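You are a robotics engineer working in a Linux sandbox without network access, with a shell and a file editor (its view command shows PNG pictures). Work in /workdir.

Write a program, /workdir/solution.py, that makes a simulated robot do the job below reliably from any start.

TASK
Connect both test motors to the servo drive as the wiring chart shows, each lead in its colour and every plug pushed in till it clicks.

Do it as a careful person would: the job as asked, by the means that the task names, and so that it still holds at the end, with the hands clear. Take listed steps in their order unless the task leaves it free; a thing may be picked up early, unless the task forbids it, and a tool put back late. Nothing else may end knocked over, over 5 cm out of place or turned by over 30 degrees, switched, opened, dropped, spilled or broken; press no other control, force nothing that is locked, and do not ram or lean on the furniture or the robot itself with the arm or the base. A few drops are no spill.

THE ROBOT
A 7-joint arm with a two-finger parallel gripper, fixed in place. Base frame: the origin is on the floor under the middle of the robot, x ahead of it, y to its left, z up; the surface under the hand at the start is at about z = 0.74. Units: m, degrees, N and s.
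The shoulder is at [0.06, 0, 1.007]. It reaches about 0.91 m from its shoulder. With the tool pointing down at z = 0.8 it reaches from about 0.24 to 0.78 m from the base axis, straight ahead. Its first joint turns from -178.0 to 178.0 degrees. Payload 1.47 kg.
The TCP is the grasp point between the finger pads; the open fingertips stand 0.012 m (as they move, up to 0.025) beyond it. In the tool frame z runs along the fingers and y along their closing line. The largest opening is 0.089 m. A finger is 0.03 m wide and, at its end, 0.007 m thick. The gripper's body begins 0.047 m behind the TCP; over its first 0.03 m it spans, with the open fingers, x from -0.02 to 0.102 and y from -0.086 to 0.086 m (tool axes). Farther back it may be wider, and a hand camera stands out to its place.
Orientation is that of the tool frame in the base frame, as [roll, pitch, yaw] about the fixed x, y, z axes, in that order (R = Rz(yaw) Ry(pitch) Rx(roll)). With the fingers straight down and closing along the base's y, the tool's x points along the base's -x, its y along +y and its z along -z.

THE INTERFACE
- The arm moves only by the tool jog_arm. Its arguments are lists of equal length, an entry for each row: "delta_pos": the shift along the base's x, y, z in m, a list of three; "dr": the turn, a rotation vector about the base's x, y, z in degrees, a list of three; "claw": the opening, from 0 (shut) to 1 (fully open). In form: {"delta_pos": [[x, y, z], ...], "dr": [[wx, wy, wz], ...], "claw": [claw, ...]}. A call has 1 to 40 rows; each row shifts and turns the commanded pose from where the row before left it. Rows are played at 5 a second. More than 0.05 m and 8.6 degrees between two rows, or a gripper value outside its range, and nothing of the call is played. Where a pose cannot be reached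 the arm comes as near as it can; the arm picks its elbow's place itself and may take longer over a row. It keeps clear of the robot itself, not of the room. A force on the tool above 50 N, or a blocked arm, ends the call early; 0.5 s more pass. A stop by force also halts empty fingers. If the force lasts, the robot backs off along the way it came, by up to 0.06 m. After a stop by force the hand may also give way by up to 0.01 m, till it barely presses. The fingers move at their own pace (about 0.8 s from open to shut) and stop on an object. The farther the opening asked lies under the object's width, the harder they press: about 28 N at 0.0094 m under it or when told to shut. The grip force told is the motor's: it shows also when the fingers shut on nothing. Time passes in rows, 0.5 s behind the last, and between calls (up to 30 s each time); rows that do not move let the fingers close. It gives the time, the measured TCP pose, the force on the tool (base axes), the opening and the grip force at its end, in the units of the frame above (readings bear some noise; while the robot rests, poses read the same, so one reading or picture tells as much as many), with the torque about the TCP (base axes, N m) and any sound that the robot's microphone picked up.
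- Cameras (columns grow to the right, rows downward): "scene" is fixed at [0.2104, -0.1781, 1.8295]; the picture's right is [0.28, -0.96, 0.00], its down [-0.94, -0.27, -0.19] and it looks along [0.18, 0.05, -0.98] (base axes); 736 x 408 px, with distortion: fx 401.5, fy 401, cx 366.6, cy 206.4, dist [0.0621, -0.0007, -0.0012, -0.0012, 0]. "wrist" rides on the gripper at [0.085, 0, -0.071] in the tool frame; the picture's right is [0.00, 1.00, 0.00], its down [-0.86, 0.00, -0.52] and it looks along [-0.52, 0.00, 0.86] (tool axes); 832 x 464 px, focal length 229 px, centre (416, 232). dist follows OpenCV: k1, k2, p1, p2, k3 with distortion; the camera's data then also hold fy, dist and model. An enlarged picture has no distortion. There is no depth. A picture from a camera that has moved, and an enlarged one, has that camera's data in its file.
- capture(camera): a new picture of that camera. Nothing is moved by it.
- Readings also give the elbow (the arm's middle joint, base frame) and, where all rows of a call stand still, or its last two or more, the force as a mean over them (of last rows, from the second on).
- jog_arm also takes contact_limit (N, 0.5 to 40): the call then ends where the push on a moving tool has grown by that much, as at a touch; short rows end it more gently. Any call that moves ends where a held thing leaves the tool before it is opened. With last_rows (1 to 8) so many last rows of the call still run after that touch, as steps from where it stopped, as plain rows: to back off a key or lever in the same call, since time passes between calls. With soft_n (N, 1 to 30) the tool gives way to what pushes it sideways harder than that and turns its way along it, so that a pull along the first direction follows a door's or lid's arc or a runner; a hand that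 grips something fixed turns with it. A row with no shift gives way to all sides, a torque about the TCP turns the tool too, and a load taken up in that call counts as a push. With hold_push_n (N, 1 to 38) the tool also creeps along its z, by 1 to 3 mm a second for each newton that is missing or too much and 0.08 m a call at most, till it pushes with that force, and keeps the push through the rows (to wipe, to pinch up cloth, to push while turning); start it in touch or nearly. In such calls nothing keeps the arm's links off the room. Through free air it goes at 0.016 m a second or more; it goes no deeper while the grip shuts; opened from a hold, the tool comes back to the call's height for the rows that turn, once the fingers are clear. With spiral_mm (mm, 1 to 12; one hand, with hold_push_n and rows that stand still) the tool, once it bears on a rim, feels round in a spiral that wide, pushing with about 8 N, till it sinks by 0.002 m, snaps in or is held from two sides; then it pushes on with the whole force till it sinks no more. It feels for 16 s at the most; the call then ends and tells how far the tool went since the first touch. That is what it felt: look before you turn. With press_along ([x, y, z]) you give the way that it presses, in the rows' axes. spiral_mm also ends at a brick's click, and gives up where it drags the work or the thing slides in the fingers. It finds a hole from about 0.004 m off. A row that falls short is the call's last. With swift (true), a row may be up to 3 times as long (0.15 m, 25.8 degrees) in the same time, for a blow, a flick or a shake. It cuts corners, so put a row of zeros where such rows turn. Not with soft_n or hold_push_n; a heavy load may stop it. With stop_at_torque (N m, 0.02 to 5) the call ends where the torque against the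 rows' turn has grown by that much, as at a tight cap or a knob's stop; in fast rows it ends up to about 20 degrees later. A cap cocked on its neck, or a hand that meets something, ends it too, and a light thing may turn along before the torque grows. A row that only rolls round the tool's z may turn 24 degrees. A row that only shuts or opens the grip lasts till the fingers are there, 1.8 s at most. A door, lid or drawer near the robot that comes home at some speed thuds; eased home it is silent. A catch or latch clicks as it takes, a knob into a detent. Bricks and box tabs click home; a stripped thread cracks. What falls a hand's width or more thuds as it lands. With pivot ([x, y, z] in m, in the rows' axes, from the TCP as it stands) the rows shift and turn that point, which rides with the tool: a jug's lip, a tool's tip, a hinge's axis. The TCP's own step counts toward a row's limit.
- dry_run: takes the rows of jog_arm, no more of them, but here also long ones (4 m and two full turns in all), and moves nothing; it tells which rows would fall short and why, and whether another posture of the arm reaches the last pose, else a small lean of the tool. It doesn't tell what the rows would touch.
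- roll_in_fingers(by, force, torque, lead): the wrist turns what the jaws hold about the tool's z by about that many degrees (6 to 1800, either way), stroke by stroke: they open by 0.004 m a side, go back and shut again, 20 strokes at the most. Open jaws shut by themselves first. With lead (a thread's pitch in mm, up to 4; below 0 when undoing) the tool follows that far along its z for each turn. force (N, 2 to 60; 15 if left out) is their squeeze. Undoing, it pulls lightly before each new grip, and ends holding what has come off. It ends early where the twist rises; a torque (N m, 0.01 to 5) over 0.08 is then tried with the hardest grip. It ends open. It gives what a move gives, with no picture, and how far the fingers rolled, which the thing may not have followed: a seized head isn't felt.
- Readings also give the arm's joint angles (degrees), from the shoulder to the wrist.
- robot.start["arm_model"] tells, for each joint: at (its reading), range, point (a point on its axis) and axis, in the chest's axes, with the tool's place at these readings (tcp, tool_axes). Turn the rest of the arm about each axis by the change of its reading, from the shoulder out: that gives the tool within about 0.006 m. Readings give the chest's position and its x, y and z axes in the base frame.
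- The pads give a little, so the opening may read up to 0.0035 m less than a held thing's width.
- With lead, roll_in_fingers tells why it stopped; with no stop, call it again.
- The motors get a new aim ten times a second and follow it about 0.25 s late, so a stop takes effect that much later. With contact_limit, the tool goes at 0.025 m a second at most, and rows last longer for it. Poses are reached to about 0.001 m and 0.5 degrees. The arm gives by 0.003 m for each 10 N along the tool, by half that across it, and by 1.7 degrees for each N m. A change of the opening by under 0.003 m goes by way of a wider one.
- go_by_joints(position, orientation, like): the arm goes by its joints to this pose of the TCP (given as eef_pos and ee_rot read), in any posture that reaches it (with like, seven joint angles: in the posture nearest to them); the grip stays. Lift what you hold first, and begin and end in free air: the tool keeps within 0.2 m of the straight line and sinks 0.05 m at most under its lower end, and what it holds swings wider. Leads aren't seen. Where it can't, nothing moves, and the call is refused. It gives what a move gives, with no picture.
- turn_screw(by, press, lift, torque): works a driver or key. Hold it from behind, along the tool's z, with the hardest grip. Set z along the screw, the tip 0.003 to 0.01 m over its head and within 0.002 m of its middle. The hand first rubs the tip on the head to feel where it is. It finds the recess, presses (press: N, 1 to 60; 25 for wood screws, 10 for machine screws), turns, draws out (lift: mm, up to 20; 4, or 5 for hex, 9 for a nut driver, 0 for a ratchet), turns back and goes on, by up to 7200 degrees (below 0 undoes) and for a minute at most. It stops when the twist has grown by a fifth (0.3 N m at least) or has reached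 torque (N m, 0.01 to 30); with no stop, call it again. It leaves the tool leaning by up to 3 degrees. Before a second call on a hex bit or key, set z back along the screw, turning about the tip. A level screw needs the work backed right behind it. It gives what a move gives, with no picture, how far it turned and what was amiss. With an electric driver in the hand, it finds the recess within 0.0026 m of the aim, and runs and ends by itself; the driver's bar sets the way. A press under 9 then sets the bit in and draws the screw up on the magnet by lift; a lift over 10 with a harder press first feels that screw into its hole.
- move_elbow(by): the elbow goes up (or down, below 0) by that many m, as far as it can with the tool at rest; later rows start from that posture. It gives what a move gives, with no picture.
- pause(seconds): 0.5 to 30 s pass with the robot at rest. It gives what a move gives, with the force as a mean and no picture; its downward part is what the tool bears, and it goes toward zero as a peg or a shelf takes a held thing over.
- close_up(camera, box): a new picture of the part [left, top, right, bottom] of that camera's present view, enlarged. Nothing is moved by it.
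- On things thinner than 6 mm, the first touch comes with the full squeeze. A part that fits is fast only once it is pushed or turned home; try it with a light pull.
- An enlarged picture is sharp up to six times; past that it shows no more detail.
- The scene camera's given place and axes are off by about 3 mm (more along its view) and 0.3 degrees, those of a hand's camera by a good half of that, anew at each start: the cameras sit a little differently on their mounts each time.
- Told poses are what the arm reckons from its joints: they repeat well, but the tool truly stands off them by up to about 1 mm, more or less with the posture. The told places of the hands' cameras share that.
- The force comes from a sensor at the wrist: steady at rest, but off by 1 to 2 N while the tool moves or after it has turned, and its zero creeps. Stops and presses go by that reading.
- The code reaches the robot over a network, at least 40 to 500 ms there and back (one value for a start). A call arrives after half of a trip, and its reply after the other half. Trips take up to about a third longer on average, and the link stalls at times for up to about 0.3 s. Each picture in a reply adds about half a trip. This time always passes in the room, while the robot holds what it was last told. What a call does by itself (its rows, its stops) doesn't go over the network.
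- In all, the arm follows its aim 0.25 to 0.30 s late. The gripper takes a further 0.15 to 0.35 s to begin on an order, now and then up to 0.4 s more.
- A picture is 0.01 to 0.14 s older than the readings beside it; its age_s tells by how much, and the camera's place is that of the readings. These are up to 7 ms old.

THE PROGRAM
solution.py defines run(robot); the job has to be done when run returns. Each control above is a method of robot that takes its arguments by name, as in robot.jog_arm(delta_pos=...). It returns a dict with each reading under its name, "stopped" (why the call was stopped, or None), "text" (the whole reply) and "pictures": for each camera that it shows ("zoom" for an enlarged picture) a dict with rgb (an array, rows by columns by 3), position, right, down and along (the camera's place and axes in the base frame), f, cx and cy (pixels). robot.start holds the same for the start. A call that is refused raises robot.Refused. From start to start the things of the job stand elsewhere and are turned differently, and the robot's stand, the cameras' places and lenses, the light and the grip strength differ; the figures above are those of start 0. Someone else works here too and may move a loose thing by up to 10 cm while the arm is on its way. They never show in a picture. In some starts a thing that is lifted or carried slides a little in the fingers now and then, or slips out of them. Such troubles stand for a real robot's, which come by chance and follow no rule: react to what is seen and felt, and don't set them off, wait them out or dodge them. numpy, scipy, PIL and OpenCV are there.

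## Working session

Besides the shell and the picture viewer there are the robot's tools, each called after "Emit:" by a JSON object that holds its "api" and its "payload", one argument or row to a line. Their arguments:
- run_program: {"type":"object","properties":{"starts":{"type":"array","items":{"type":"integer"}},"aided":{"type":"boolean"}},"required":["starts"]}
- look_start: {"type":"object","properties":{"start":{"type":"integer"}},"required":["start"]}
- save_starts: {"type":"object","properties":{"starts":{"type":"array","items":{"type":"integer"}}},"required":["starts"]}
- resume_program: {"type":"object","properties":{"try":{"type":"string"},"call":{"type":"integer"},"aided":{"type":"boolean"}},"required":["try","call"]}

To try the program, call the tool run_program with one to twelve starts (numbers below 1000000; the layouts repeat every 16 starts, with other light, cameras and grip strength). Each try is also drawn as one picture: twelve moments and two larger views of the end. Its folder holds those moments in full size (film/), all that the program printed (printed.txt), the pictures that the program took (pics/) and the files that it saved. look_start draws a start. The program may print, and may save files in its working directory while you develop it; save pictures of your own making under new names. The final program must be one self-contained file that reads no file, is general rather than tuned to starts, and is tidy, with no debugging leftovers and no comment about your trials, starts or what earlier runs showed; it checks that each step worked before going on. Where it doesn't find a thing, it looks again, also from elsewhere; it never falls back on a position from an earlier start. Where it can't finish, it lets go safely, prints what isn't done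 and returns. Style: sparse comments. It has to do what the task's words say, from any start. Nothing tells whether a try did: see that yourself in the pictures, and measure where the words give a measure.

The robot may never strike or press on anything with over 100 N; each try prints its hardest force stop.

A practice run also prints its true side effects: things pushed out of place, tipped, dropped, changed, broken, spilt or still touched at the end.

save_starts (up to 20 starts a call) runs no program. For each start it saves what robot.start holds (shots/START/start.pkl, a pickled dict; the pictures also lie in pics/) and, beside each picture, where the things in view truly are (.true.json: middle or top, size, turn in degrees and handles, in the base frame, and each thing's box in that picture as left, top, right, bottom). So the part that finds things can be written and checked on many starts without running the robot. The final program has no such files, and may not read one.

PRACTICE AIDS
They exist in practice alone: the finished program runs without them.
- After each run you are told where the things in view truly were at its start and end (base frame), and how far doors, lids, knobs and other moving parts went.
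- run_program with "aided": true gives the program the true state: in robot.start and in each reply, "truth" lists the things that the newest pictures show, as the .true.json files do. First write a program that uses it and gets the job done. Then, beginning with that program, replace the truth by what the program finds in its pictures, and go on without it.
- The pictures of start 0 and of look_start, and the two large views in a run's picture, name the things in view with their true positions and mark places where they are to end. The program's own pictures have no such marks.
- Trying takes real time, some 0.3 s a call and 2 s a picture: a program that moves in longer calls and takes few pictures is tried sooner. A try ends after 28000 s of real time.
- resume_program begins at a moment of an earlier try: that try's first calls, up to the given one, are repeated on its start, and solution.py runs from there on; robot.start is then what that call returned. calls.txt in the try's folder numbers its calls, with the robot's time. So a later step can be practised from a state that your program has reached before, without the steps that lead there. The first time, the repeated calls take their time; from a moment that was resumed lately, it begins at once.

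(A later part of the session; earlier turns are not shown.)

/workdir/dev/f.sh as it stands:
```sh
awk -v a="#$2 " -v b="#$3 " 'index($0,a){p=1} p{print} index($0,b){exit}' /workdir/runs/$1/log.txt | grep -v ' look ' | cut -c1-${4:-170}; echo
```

Emit:
{"api": "run_program", "payload": {
  "starts": [162,178,194,185,201,177,193,191]
}}

```text
start 162: the program ran to its end; ended at 542 s after 341 calls; force stops 0; side effects: none; picture: runs/028_start162/film.png
truly, at the start (base frame, m): purple brake lead middle [0.306, -0.044, 0.743]; purple plug middle [0.405, 0.031, 0.746], turned -72.0 degrees; purple plug middle [0.431, -0.045, 0.746], turned -72.0 degrees; orange power lead middle [0.284, 0.186, 0.744]; orange plug middle [0.399, 0.231, 0.748], turned -88.0 degrees; orange plug middle [0.402, 0.151, 0.748], turned -88.0 degrees; green encoder lead middle [0.409, -0.002, 0.747]; green plug middle [0.529, -0.007, 0.746], turned -109.0 degrees; green plug middle [0.503, -0.083, 0.746], turned -109.0 degrees; orange power lead middle [0.364, -0.235, 0.744]; orange plug middle [0.459, -0.156, 0.748], turned -69.0 degrees; orange plug middle [0.488, -0.231, 0.748], turned -69.0 degrees; green encoder lead middle [0.416, -0.413, 0.744]; green plug middle [0.54, -0.423, 0.746], turned -113.0 degrees; green plug middle [0.508, -0.497, 0.746], turned -115.0 degrees; purple brake lead middle [0.327, -0.364, 0.743]
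truly, at the end (base frame, m): purple brake lead middle [0.461, 0.094, 0.766]; purple plug middle [0.573, 0.172, 0.782], turned -90.0 degrees; purple plug middle [0.573, 0.012, 0.782], turned -90.0 degrees; orange power lead middle [0.476, 0.093, 0.766]; orange plug middle [0.573, 0.222, 0.782], turned -89.0 degrees; orange plug middle [0.573, -0.037, 0.782], turned -91.0 degrees; green encoder lead middle [0.468, 0.02, 0.763]; green plug middle [0.573, 0.122, 0.782], turned -90.0 degrees; green plug middle [0.573, -0.087, 0.782], turned -91.0 degrees; orange power lead middle [0.467, -0.233, 0.769]; orange plug middle [0.573, -0.138, 0.782], turned -90.0 degrees; orange plug middle [0.573, -0.347, 0.782], turned -92.0 degrees; green encoder lead middle [0.487, -0.325, 0.77]; green plug middle [0.573, -0.188, 0.782], turned -89.0 degrees; green plug middle [0.573, -0.447, 0.782], turned -92.0 degrees; purple brake lead middle [0.471, -0.327, 0.772]
All twelve plugs have clicked in as the chart shows.

start 178: the program ran to its end; ended at 598 s after 342 calls; force stops 0; side effects: none; picture: runs/028_start178/film.png
truly, at the start (base frame, m): purple brake lead middle [0.307, -0.044, 0.743]; purple plug middle [0.405, 0.032, 0.746], turned -72.0 degrees; purple plug middle [0.431, -0.044, 0.746], turned -72.0 degrees; orange power lead middle [0.284, 0.186, 0.744]; orange plug middle [0.399, 0.231, 0.748], turned -88.0 degrees; orange plug middle [0.402, 0.151, 0.748], turned -88.0 degrees; green encoder lead middle [0.409, -0.002, 0.747]; green plug middle [0.529, -0.007, 0.746], turned -109.0 degrees; green plug middle [0.503, -0.083, 0.746], turned -109.0 degrees; orange power lead middle [0.364, -0.235, 0.744]; orange plug middle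 [0.459, -0.156, 0.748], turned -69.0 degrees; orange plug middle [0.488, -0.231, 0.748], turned -69.0 degrees; green encoder lead middle [0.416, -0.413, 0.744]; green plug middle [0.54, -0.423, 0.746], turned -113.0 degrees; green plug middle [0.508, -0.497, 0.746], turned -115.0 degrees; purple brake lead middle [0.327, -0.364, 0.743]
truly, at the end (base frame, m): purple brake lead middle [0.462, 0.092, 0.761]; purple plug middle [0.573, 0.173, 0.781], turned -90.0 degrees; purple plug middle [0.573, 0.012, 0.782], turned -90.0 degrees; orange power lead middle [0.476, 0.093, 0.769]; orange plug middle [0.573, 0.222, 0.782], turned -89.0 degrees; orange plug middle [0.573, -0.037, 0.782], turned -91.0 degrees; green encoder lead middle [0.468, 0.02, 0.763]; green plug middle [0.573, 0.122, 0.782], turned -90.0 degrees; green plug middle [0.573, -0.087, 0.782], turned -90.0 degrees; orange power lead middle [0.467, -0.232, 0.77]; orange plug middle [0.573, -0.138, 0.782], turned -89.0 degrees; orange plug middle [0.572, -0.346, 0.782], turned -93.0 degrees; green encoder lead middle [0.487, -0.324, 0.77]; green plug middle [0.573, -0.188, 0.782], turned -89.0 degrees; green plug middle [0.573, -0.447, 0.782], turned -92.0 degrees; purple brake lead middle [0.471, -0.327, 0.773]
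All twelve plugs have clicked in as the chart shows.

start 194: the program ran to its end; ended at 570 s after 334 calls; force stops 0; side effects: none; picture: runs/028_start194/film.png
truly, at the start (base frame, m): purple brake lead middle [0.306, -0.044, 0.743]; purple plug middle [0.405, 0.031, 0.746], turned -72.0 degrees; purple plug middle [0.431, -0.045, 0.746], turned -72.0 degrees; orange power lead middle [0.284, 0.186, 0.744]; orange plug middle [0.399, 0.231, 0.748], turned -88.0 degrees; orange plug middle [0.402, 0.151, 0.748], turned -88.0 degrees; green encoder lead middle [0.409, -0.002, 0.747]; green plug middle [0.529, -0.007, 0.746], turned -109.0 degrees; green plug middle [0.503, -0.083, 0.746], turned -109.0 degrees; orange power lead middle [0.364, -0.235, 0.744]; orange plug middle [0.459, -0.156, 0.748], turned -69.0 degrees; orange plug middle [0.488, -0.231, 0.748], turned -69.0 degrees; green encoder lead middle [0.416, -0.413, 0.744]; green plug middle [0.54, -0.423, 0.746], turned -113.0 degrees; green plug middle [0.508, -0.497, 0.746], turned -115.0 degrees; purple brake lead middle [0.327, -0.364, 0.743]
truly, at the end (base frame, m): purple brake lead middle [0.462, 0.092, 0.762]; purple plug middle [0.573, 0.172, 0.782], turned -90.0 degrees; purple plug middle [0.573, 0.012, 0.782], turned -90.0 degrees; orange power lead middle [0.475, 0.092, 0.77]; orange plug middle [0.573, 0.222, 0.782], turned -88.0 degrees; orange plug middle [0.573, -0.037, 0.782], turned -91.0 degrees; green encoder lead middle [0.468, 0.02, 0.763]; green plug middle [0.573, 0.122, 0.782], turned -89.0 degrees; green plug middle [0.573, -0.088, 0.782], turned -90.0 degrees; orange power lead middle [0.467, -0.233, 0.77]; orange plug middle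 [0.573, -0.138, 0.782], turned -89.0 degrees; orange plug middle [0.573, -0.347, 0.782], turned -91.0 degrees; green encoder lead middle [0.487, -0.324, 0.77]; green plug middle [0.573, -0.188, 0.782], turned -89.0 degrees; green plug middle [0.573, -0.447, 0.782], turned -91.0 degrees; purple brake lead middle [0.471, -0.327, 0.773]
All twelve plugs have clicked in as the chart shows.

start 185: the program ran to its end; ended at 603 s after 346 calls; force stops 0; side effects: none; picture: runs/028_start185/film.png
truly, at the start (base frame, m): purple brake lead middle [0.14, 0.37, 0.743]; purple plug middle [0.186, 0.485, 0.746], turned -41.0 degrees; purple plug middle [0.247, 0.433, 0.746], turned -41.0 degrees; orange power lead middle [0.023, 0.548, 0.744]; orange plug middle [0.11, 0.636, 0.748], turned -64.0 degrees; orange plug middle [0.146, 0.564, 0.748], turned -64.0 degrees; green encoder lead middle [0.319, 0.336, 0.743]; green plug middle [0.334, 0.459, 0.746], turned -26.0 degrees; green plug middle [0.406, 0.424, 0.746], turned -26.0 degrees; orange power lead middle [0.37, 0.241, 0.744]; orange plug middle [0.415, 0.358, 0.748], turned -36.0 degrees; orange plug middle [0.472, 0.307, 0.748], turned -41.0 degrees; green encoder lead middle [0.604, 0.042, 0.745]; green plug middle [0.628, 0.158, 0.747], turned -33.0 degrees; green plug middle [0.7, 0.127, 0.746], turned -30.0 degrees; purple brake lead middle [0.531, 0.099, 0.745]
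truly, at the end (base frame, m): purple brake lead middle [0.214, 0.515, 0.771]; purple plug middle [0.248, 0.633, 0.782], turned -45.0 degrees; purple plug middle [0.361, 0.52, 0.782], turned -45.0 degrees; orange power lead middle [0.235, 0.507, 0.768]; orange plug middle [0.213, 0.668, 0.782], turned -43.0 degrees; orange plug middle [0.395, 0.485, 0.782], turned -47.0 degrees; green encoder lead middle [0.283, 0.449, 0.764]; green plug middle [0.283, 0.597, 0.782], turned -43.0 degrees; green plug middle [0.431, 0.45, 0.782], turned -46.0 degrees; orange power lead middle [0.466, 0.265, 0.765]; orange plug middle [0.467, 0.414, 0.782], turned -44.0 degrees; orange plug middle [0.615, 0.266, 0.782], turned -46.0 degrees; green encoder lead middle [0.526, 0.218, 0.769]; green plug middle [0.502, 0.379, 0.782], turned -45.0 degrees; green plug middle [0.686, 0.195, 0.782], turned -45.0 degrees; purple brake lead middle [0.516, 0.207, 0.762]
All twelve plugs have clicked in as the chart shows.

start 201: the program ran to its end; ended at 623 s after 339 calls; force stops 0; side effects: none; picture: runs/028_start201/film.png
truly, at the start (base frame, m): purple brake lead middle [0.14, 0.37, 0.743]; purple plug middle [0.186, 0.485, 0.746], turned -41.0 degrees; purple plug middle [0.247, 0.433, 0.746], turned -41.0 degrees; orange power lead middle [0.023, 0.548, 0.744]; orange plug middle [0.11, 0.636, 0.748], turned -64.0 degrees; orange plug middle [0.146, 0.564, 0.748], turned -64.0 degrees; green encoder lead middle [0.319, 0.336, 0.743]; green plug middle [0.334, 0.459, 0.746], turned -26.0 degrees; green plug middle [0.406, 0.424, 0.746], turned -26.0 degrees; orange power lead middle [0.37, 0.241, 0.744]; orange plug middle [0.415, 0.358, 0.748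], turned -36.0 degrees; orange plug middle [0.472, 0.307, 0.748], turned -41.0 degrees; green encoder lead middle [0.604, 0.042, 0.745]; green plug middle [0.628, 0.158, 0.747], turned -33.0 degrees; green plug middle [0.7, 0.127, 0.746], turned -30.0 degrees; purple brake lead middle [0.531, 0.099, 0.745]
truly, at the end (base frame, m): purple brake lead middle [0.214, 0.515, 0.771]; purple plug middle [0.248, 0.633, 0.782], turned -45.0 degrees; purple plug middle [0.361, 0.52, 0.782], turned -45.0 degrees; orange power lead middle [0.236, 0.507, 0.768]; orange plug middle [0.213, 0.668, 0.782], turned -43.0 degrees; orange plug middle [0.396, 0.485, 0.782], turned -47.0 degrees; green encoder lead middle [0.283, 0.449, 0.764]; green plug middle [0.284, 0.597, 0.782], turned -43.0 degrees; green plug middle [0.431, 0.45, 0.782], turned -45.0 degrees; orange power lead middle [0.466, 0.265, 0.765]; orange plug middle [0.467, 0.414, 0.782], turned -45.0 degrees; orange plug middle [0.615, 0.266, 0.782], turned -45.0 degrees; green encoder lead middle [0.526, 0.218, 0.769]; green plug middle [0.502, 0.379, 0.782], turned -45.0 degrees; green plug middle [0.686, 0.195, 0.782], turned -46.0 degrees; purple brake lead middle [0.516, 0.207, 0.762]
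All twelve plugs have clicked in as the chart shows.

start 177: the program ran to its end; ended at 688 s after 341 calls; force stops 0; side effects: none; picture: runs/028_start177/film.png
truly, at the start (base frame, m): purple brake lead middle [0.093, 0.535, 0.743]; purple plug middle [0.193, 0.609, 0.746], turned -73.0 degrees; purple plug middle [0.217, 0.532, 0.746], turned -73.0 degrees; orange power lead middle [0.005, 0.651, 0.744]; orange plug middle [0.108, 0.719, 0.748], turned -76.0 degrees; orange plug middle [0.128, 0.641, 0.748], turned -76.0 degrees; green encoder lead middle [0.239, 0.356, 0.744]; green plug middle [0.3, 0.467, 0.746], turned -48.0 degrees; green plug middle [0.354, 0.4, 0.747], turned -49.0 degrees; orange power lead middle [0.296, 0.321, 0.745]; orange plug middle [0.402, 0.387, 0.748], turned -77.0 degrees; orange plug middle [0.418, 0.309, 0.748], turned -77.0 degrees; green encoder lead middle [0.445, 0.076, 0.743]; green plug middle [0.521, 0.175, 0.746], turned -55.0 degrees; green plug middle [0.564, 0.108, 0.746], turned -57.0 degrees; purple brake lead middle [0.484, 0.176, 0.744]
truly, at the end (base frame, m): purple brake lead middle [0.179, 0.553, 0.771]; purple plug middle [0.212, 0.669, 0.782], turned -45.0 degrees; purple plug middle [0.325, 0.556, 0.782], turned -45.0 degrees; orange power lead middle [0.199, 0.544, 0.767]; orange plug middle [0.177, 0.704, 0.782], turned -44.0 degrees; orange plug middle [0.36, 0.521, 0.782], turned -48.0 degrees; green encoder lead middle [0.248, 0.486, 0.763]; green plug middle [0.248, 0.633, 0.782], turned -45.0 degrees; green plug middle [0.396, 0.485, 0.782], turned -45.0 degrees; orange power lead middle [0.43, 0.301, 0.765]; orange plug middle [0.432, 0.449, 0.782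], turned -45.0 degrees; orange plug middle [0.58, 0.301, 0.782], turned -46.0 degrees; green encoder lead middle [0.49, 0.253, 0.769]; green plug middle [0.467, 0.414, 0.782], turned -45.0 degrees; green plug middle [0.651, 0.23, 0.782], turned -45.0 degrees; purple brake lead middle [0.48, 0.244, 0.763]
All twelve plugs have clicked in as the chart shows.

start 193: the program ran to its end; ended at 677 s after 356 calls; force stops 0; side effects: none; picture: runs/028_start193/film.png
truly, at the start (base frame, m): purple brake lead middle [0.093, 0.535, 0.743]; purple plug middle [0.193, 0.609, 0.746], turned -73.0 degrees; purple plug middle [0.217, 0.532, 0.746], turned -73.0 degrees; orange power lead middle [0.005, 0.651, 0.744]; orange plug middle [0.108, 0.719, 0.748], turned -76.0 degrees; orange plug middle [0.128, 0.641, 0.748], turned -76.0 degrees; green encoder lead middle [0.239, 0.356, 0.744]; green plug middle [0.3, 0.467, 0.746], turned -48.0 degrees; green plug middle [0.354, 0.4, 0.747], turned -49.0 degrees; orange power lead middle [0.296, 0.321, 0.745]; orange plug middle [0.402, 0.387, 0.748], turned -77.0 degrees; orange plug middle [0.418, 0.309, 0.748], turned -77.0 degrees; green encoder lead middle [0.445, 0.076, 0.743]; green plug middle [0.521, 0.175, 0.746], turned -55.0 degrees; green plug middle [0.564, 0.108, 0.746], turned -57.0 degrees; purple brake lead middle [0.484, 0.176, 0.744]
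truly, at the end (base frame, m): purple brake lead middle [0.181, 0.554, 0.769]; purple plug middle [0.212, 0.669, 0.782], turned -45.0 degrees; purple plug middle [0.325, 0.556, 0.782], turned -45.0 degrees; orange power lead middle [0.198, 0.544, 0.764]; orange plug middle [0.177, 0.703, 0.781], turned -42.0 degrees; orange plug middle [0.36, 0.521, 0.782], turned -47.0 degrees; green encoder lead middle [0.247, 0.487, 0.762]; green plug middle [0.248, 0.633, 0.782], turned -44.0 degrees; green plug middle [0.396, 0.485, 0.782], turned -45.0 degrees; orange power lead middle [0.431, 0.3, 0.765]; orange plug middle [0.432, 0.449, 0.782], turned -45.0 degrees; orange plug middle [0.58, 0.301, 0.782], turned -46.0 degrees; green encoder lead middle [0.49, 0.253, 0.769]; green plug middle [0.467, 0.414, 0.782], turned -45.0 degrees; green plug middle [0.651, 0.23, 0.782], turned -45.0 degrees; purple brake lead middle [0.48, 0.244, 0.763]
All twelve plugs have clicked in as the chart shows.

start 191: the program ran to its end; ended at 617 s after 369 calls; force stops 0; side effects: none; picture: runs/028_start191/film.png
truly, at the start (base frame, m): purple brake lead middle [0.346, 0.193, 0.744]; purple plug middle [0.471, 0.2, 0.747], turned -106.0 degrees; purple plug middle [0.447, 0.12, 0.746], turned -108.0 degrees; orange power lead middle [0.398, 0.247, 0.746]; orange plug middle [0.493, 0.325, 0.748], turned -69.0 degrees; orange plug middle [0.522, 0.25, 0.748], turned -69.0 degrees; green encoder lead middle [0.409, -0.02, 0.743]; green plug middle [0.512, 0.048, 0.746], turned -75.0 degrees; green plug middle [0.533, -0.029, 0.746], turned -75.0 degrees; orange power lead middle [0.342, -0.105, 0.746]; orange plug middle [0.461, -0.07, 0.749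], turned -92.0 degrees; orange plug middle [0.456, -0.151, 0.748], turned -93.0 degrees; green encoder lead middle [0.391, -0.431, 0.743]; green plug middle [0.504, -0.381, 0.746], turned -85.0 degrees; green plug middle [0.512, -0.46, 0.746], turned -85.0 degrees; purple brake lead middle [0.362, -0.28, 0.743]
truly, at the end (base frame, m): purple brake lead middle [0.462, 0.142, 0.762]; purple plug middle [0.573, 0.062, 0.782], turned -90.0 degrees; orange power lead middle [0.476, 0.142, 0.77]; orange plug middle [0.573, 0.012, 0.782], turned -90.0 degrees; green encoder lead middle [0.468, 0.068, 0.762]; green plug middle [0.573, 0.172, 0.782], turned -90.0 degrees; green plug middle [0.573, -0.038, 0.782], turned -90.0 degrees; orange power lead middle [0.466, -0.193, 0.766]; orange plug middle [0.573, -0.088, 0.782], turned -89.0 degrees; orange plug middle [0.573, -0.297, 0.782], turned -91.0 degrees; green encoder lead middle [0.475, -0.268, 0.771]; green plug middle [0.573, -0.138, 0.782], turned -90.0 degrees; green plug middle [0.573, -0.398, 0.782], turned -90.0 degrees; purple brake lead middle [0.462, -0.267, 0.762]; purple plug middle [0.573, -0.188, 0.782], turned -90.0 degrees; purple plug middle [0.573, -0.348, 0.782], turned -90.0 degrees
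All twelve plugs have clicked in as the chart shows.
```

```bash
cd /workdir && python3 dev/sum.py 28 | cut -c1-1200
```

```text
start162 OK #341 surveys 12  G:lENC G:X3 O:lPWR O:X2(slide #105)(back #110) P:lBRK(back #133) P:X1(slide #157) O:X4 O:rPWR G:X5 G:rENC(skew #246) P:X6(slide #276) P:rBRK(slide #311)
start177 OK #341 surveys 13  P:X6 P:rBRK O:rPWR P:lBRK P:X1 G:lENC G:X3(pull s0160) O:X4 G:rENC G:X5(back #246) G:X3(slide #270)(back #275) O:X2 O:lPWR(skew #311)
start178 OK #342 surveys 15  O:X4 O:rPWR G:X5 G:rENC(skew #95) G:lENC G:X3 P:X1(slide #165)(back #170) P:lBRK(slide #195)(back #200) O:X2 O:lPWR P:X6(slide #272) P:rBRK(slide #312)
start185 OK #346 surveys 14  P:X6 P:rBRK(slide #60) O:rPWR O:X4 G:rENC G:X3 G:lENC P:X1(slide #192) P:lBRK O:X2 O:lPWR(skew #252) G:X5(pull s0278) G:X5(slide #314)
start191 OK #369 surveys 15  P:X6 P:rBRK O:rPWR O:X4 G:X5 G:rENC(skew #138) G:X3 G:lENC P:lBRK(slide #213) P:X1(pull s0231) P:X1(back #268) O:X2(pull s0283) O:X2(slide #321) O:lPWR(skew #339)
start193 OK #356 surveys 14  P:X6 P:rBRK O:rPWR P:lBRK P:X1 G:lENC G:X3(pull s0163) O:X4 G:rENC G:X5(back #249) G:X3(slide #273)(back #278) O:X2 O:lPWR(skew #314)(miss#329)(miss#333)(miss#337)
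start194 OK #334 surveys 14  G:lENC G:X3 P:X1(slide #81)(back #86) P:lBRK O:X4 O:rPWR G:X5 G:rENC(skew #188) O:X2 O:lPWR P:X6(slide #267) P:rBRK(slide #304)
start201 OK #339 surveys 14  P:X6 P:rBRK(slide #60) O:rPWR O:X4 G:rENC G:X3 G:lENC P:X1(slide #192) P:lBRK O:X2 O:lPWR(skew #252) G:X5(pull s0278) G:X5(back #315)
```

```bash
cd /workdir && ls && wc -l src/*.py && bash dev/f.sh 028_start193 314 345
```

```text
__pycache__
dev
pics
runs
shots
solution.py
src
start0
v
   87 src/00_head.py
  132 src/10_view.py
  183 src/20_arm.py
  141 src/30_rig.py
  110 src/40_plug.py
  215 src/50_survey.py
  298 src/60_plan.py
  495 src/70_job.py
   13 src/90_run.py
 1674 total
   survey s0314 380/0.03 383/0.00 378/0.00 384/0.00 380/0.08 385/0.05 set()
   plan {'left PWR': (0.09, 0.1)}
WORK orange left PWR [-0.069, 0.327, 0.7485] 48.0
   skew -7.9992
    #315 jog t 601.5 [0.1513, 0.7258, 0.8905] F [0.1, 0.6, 0.4] w 0.0303 J [52, 61, 58, 62, -54, 65, -160] 
    #317 jog t 604.2 [0.1449, 0.6554, 0.88] F [0.1, 0.2, 0.2] w 0.0303 J [49, 58, 61, 66, -49, 79, -160] 
    #318 jog t 605.6 [0.1449, 0.6555, 0.8353] F [-0.3, 0.1, -0.2] w 0.0303 J [49, 61, 59, 69, -51, 74, -159] 
   examine [-0.0719, 0.3236, 0.7471] 48.8 -0.3 score 0.86 
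   room -0.006 0.0114 True [0.0246, 0.0, 0.9997]
   room -0.003 0.0119 True [0.0246, 0.0, 0.9997]
   room -0.01 0.0109 True [0.0246, 0.0, 0.9997]
   room -0.014 0.0103 True [0.0246, 0.0, 0.9997]
   room -0.021 0.0094 True [0.0246, 0.0, 0.9997]
   room 0.004 0.0151 True [0.0246, 0.0, 0.9997]
   room -0.027 0.0085 True [0.0246, 0.0, 0.9997]
   room 0.014 0.0199 True [0.0246, 0.0, 0.9997]
   room 0.025 0.0252 False [0.0246, 0.0, 0.9997]
   room 0.037 0.0347 False [0.0246, 0.0, 0.9997]
   room 0.048 0.0438 False [0.0246, 0.0, 0.9997]
    #320 jog t 608.1 [0.146, 0.6511, 0.8348] F [-0.2, 0.5, 0.2] w 0.0303 J [47, 60, 59, 73, -52, 72, -158] 
    #321 jog t 611.7 [0.1453, 0.6506, 0.7665] F [0.2, -0.4, 0.0] w 0.0303 J [48, 65, 55, 75, -55, 66, -157] 6.0
    #322 jog t 613.3 [0.1455, 0.6505, 0.7666] F [0.1, -0.3, 0.1] w 0.0166 J [48, 65, 55, 75, -55, 66, -157] 
    #323 jog t 616.5 [0.1461, 0.6507, 0.8251] F [-0.3, -0.1, -0.9] w 0.0166 J [47, 60, 58, 74, -51, 71, -158] 7.0
    #324 dry every row is in reach
    #325 jog t 618.9 [0.1551, 0.6823, 0.8247] F [0.6, -1.3, -0.1] w 0.0163 J [55, 63, 52, 61, -48, 73, -123] 10.0
    #326 jog t 620.7 [0.1553, 0.6824, 0.8019] F [0.2, -0.5, -0.5] w 0.0163 J [55, 65, 51, 61, -49, 70, -122] 10.0
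   inhand [-0.0407, 0.3349, 0.7821] 0.3 -3.6 score 0.77 
   held moved [-0.0003, 0.0001, -0.0004] -1.6752 -5.3604
   rim [0.0, -0.0006, 0.0006]
    #328 jog t 623.4 [0.1604, 0.6868, 0.8028] F [0.2, -0.6, -0.5] w 0.0163 J [56, 63, 49, 63, -51, 68, -120] 
    #329 jog t 626.1 [0.1638, 0.6917, 0.8017] F [-0.5, -1.9, -0.1] w 0.0163 J [57, 65, 49, 60, -50, 69, -122] 18.0 stopped in row 10: the force on the tool changed by as 
   depth 0.0009 [-1.6985, -0.9875, -0.1] 
    #330 jog t 627.5 [0.1557, 0.6823, 0.8026] F [0.2, -0.7, -0.3] w 0.0163 J [55, 62, 49, 66, -51, 67, -119] 
   inhand [-0.0394, 0.3344, 0.783] -0.1 -0.2 score 0.8 
   held moved [-0.0001, 0.0001, -0.0001] -5.3604 -5.4313
   rim [0.0, 0.0002, -0.0004]
    #332 jog t 630.3 [0.1612, 0.6882, 0.801] F [0.3, -0.4, -1.4] w 0.0163 J [56, 63, 49, 64, -51, 67, -120] 
    #333 jog t 632.7 [0.1637, 0.6921, 0.8003] F [-1.5, -2.1, -0.5] w 0.0163 J [57, 64, 49, 61, -50, 68, -122] 18.0 stopped in row 9: the force on the tool changed by as m
   depth 0.0004 [-2.5462, -0.4206, -0.5] 
    #334 jog t 634.2 [0.1561, 0.6829, 0.8016] F [0.2, -0.7, -0.2] w 0.0163 J [55, 62, 49, 66, -51, 66, -119] 
   inhand [-0.0393, 0.3343, 0.7829] -0.1 -0.0 score 0.79 
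   held moved [0.0002, -0.0002, 0.0002] -5.4313 -5.6078
   rim [0.0, -0.0001, 0.0]
    #336 jog t 636.6 [0.1611, 0.6888, 0.8031] F [0.0, -0.6, -0.3] w 0.0163 J [56, 63, 49, 63, -50, 68, -121] 
    #337 jog t 639.1 [0.1631, 0.6923, 0.8015] F [-1.1, -1.9, -1.0] w 0.0163 J [57, 64, 48, 61, -50, 68, -122] 18.0 stopped in row 9: the force on the tool changed by as m
   depth -0.0004 [-2.1221, -0.5626, -1.0] 
    #338 jog t 640.5 [0.1571, 0.6832, 0.8013] F [0.6, -0.5, -0.1] w 0.0163 J [55, 62, 48, 66, -50, 66, -119] 
   inhand [-0.0388, 0.3341, 0.7832] -0.1 -0.2 score 0.77 
   held moved [0.0001, 0.0003, 0.0001] -5.6078 -6.0219
   rim [0.0, -0.0001, 0.0]
    #340 jog t 642.9 [0.1607, 0.6886, 0.7989] F [0.2, -0.5, 0.0] w 0.0163 J [56, 63, 48, 64, -51, 66, -120] 
    #341 jog t 646.1 [0.1716, 0.6985, 0.7985] F [-0.4, -0.9, -1.0] w 0.0163 J [58, 66, 47, 58, -50, 69, -123] 18.0 heard: snap stopped in row 11: the force on the tool ch
   depth 0.0105 [-0.9198, -0.3522, -1.0] heard: snap
    #342 jog t 647.1 [0.1714, 0.6984, 0.7982] F [-0.4, -3.5, -0.1] w 0.0163 J [58, 65, 47, 58, -50, 68, -123] 
    #343 jog t 648.5 [0.1716, 0.6996, 0.7981] F [-0.1, -0.1, -0.3] w 0.0263 J [58, 66, 47, 58, -50, 68, -123] 
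    #344 jog t 650.2 [0.1705, 0.6972, 0.8679] F [0.2, -0.5, -0.7] w 0.0263 J [58, 60, 49, 56, -47, 74, -125] 
    #345 jog t 651.9 [0.2019, 0.6601, 0.865] F [-0.1, -0.2, 0.0] w 0.0884 J [51, 58, 51, 62, -43, 76, -128] 
```

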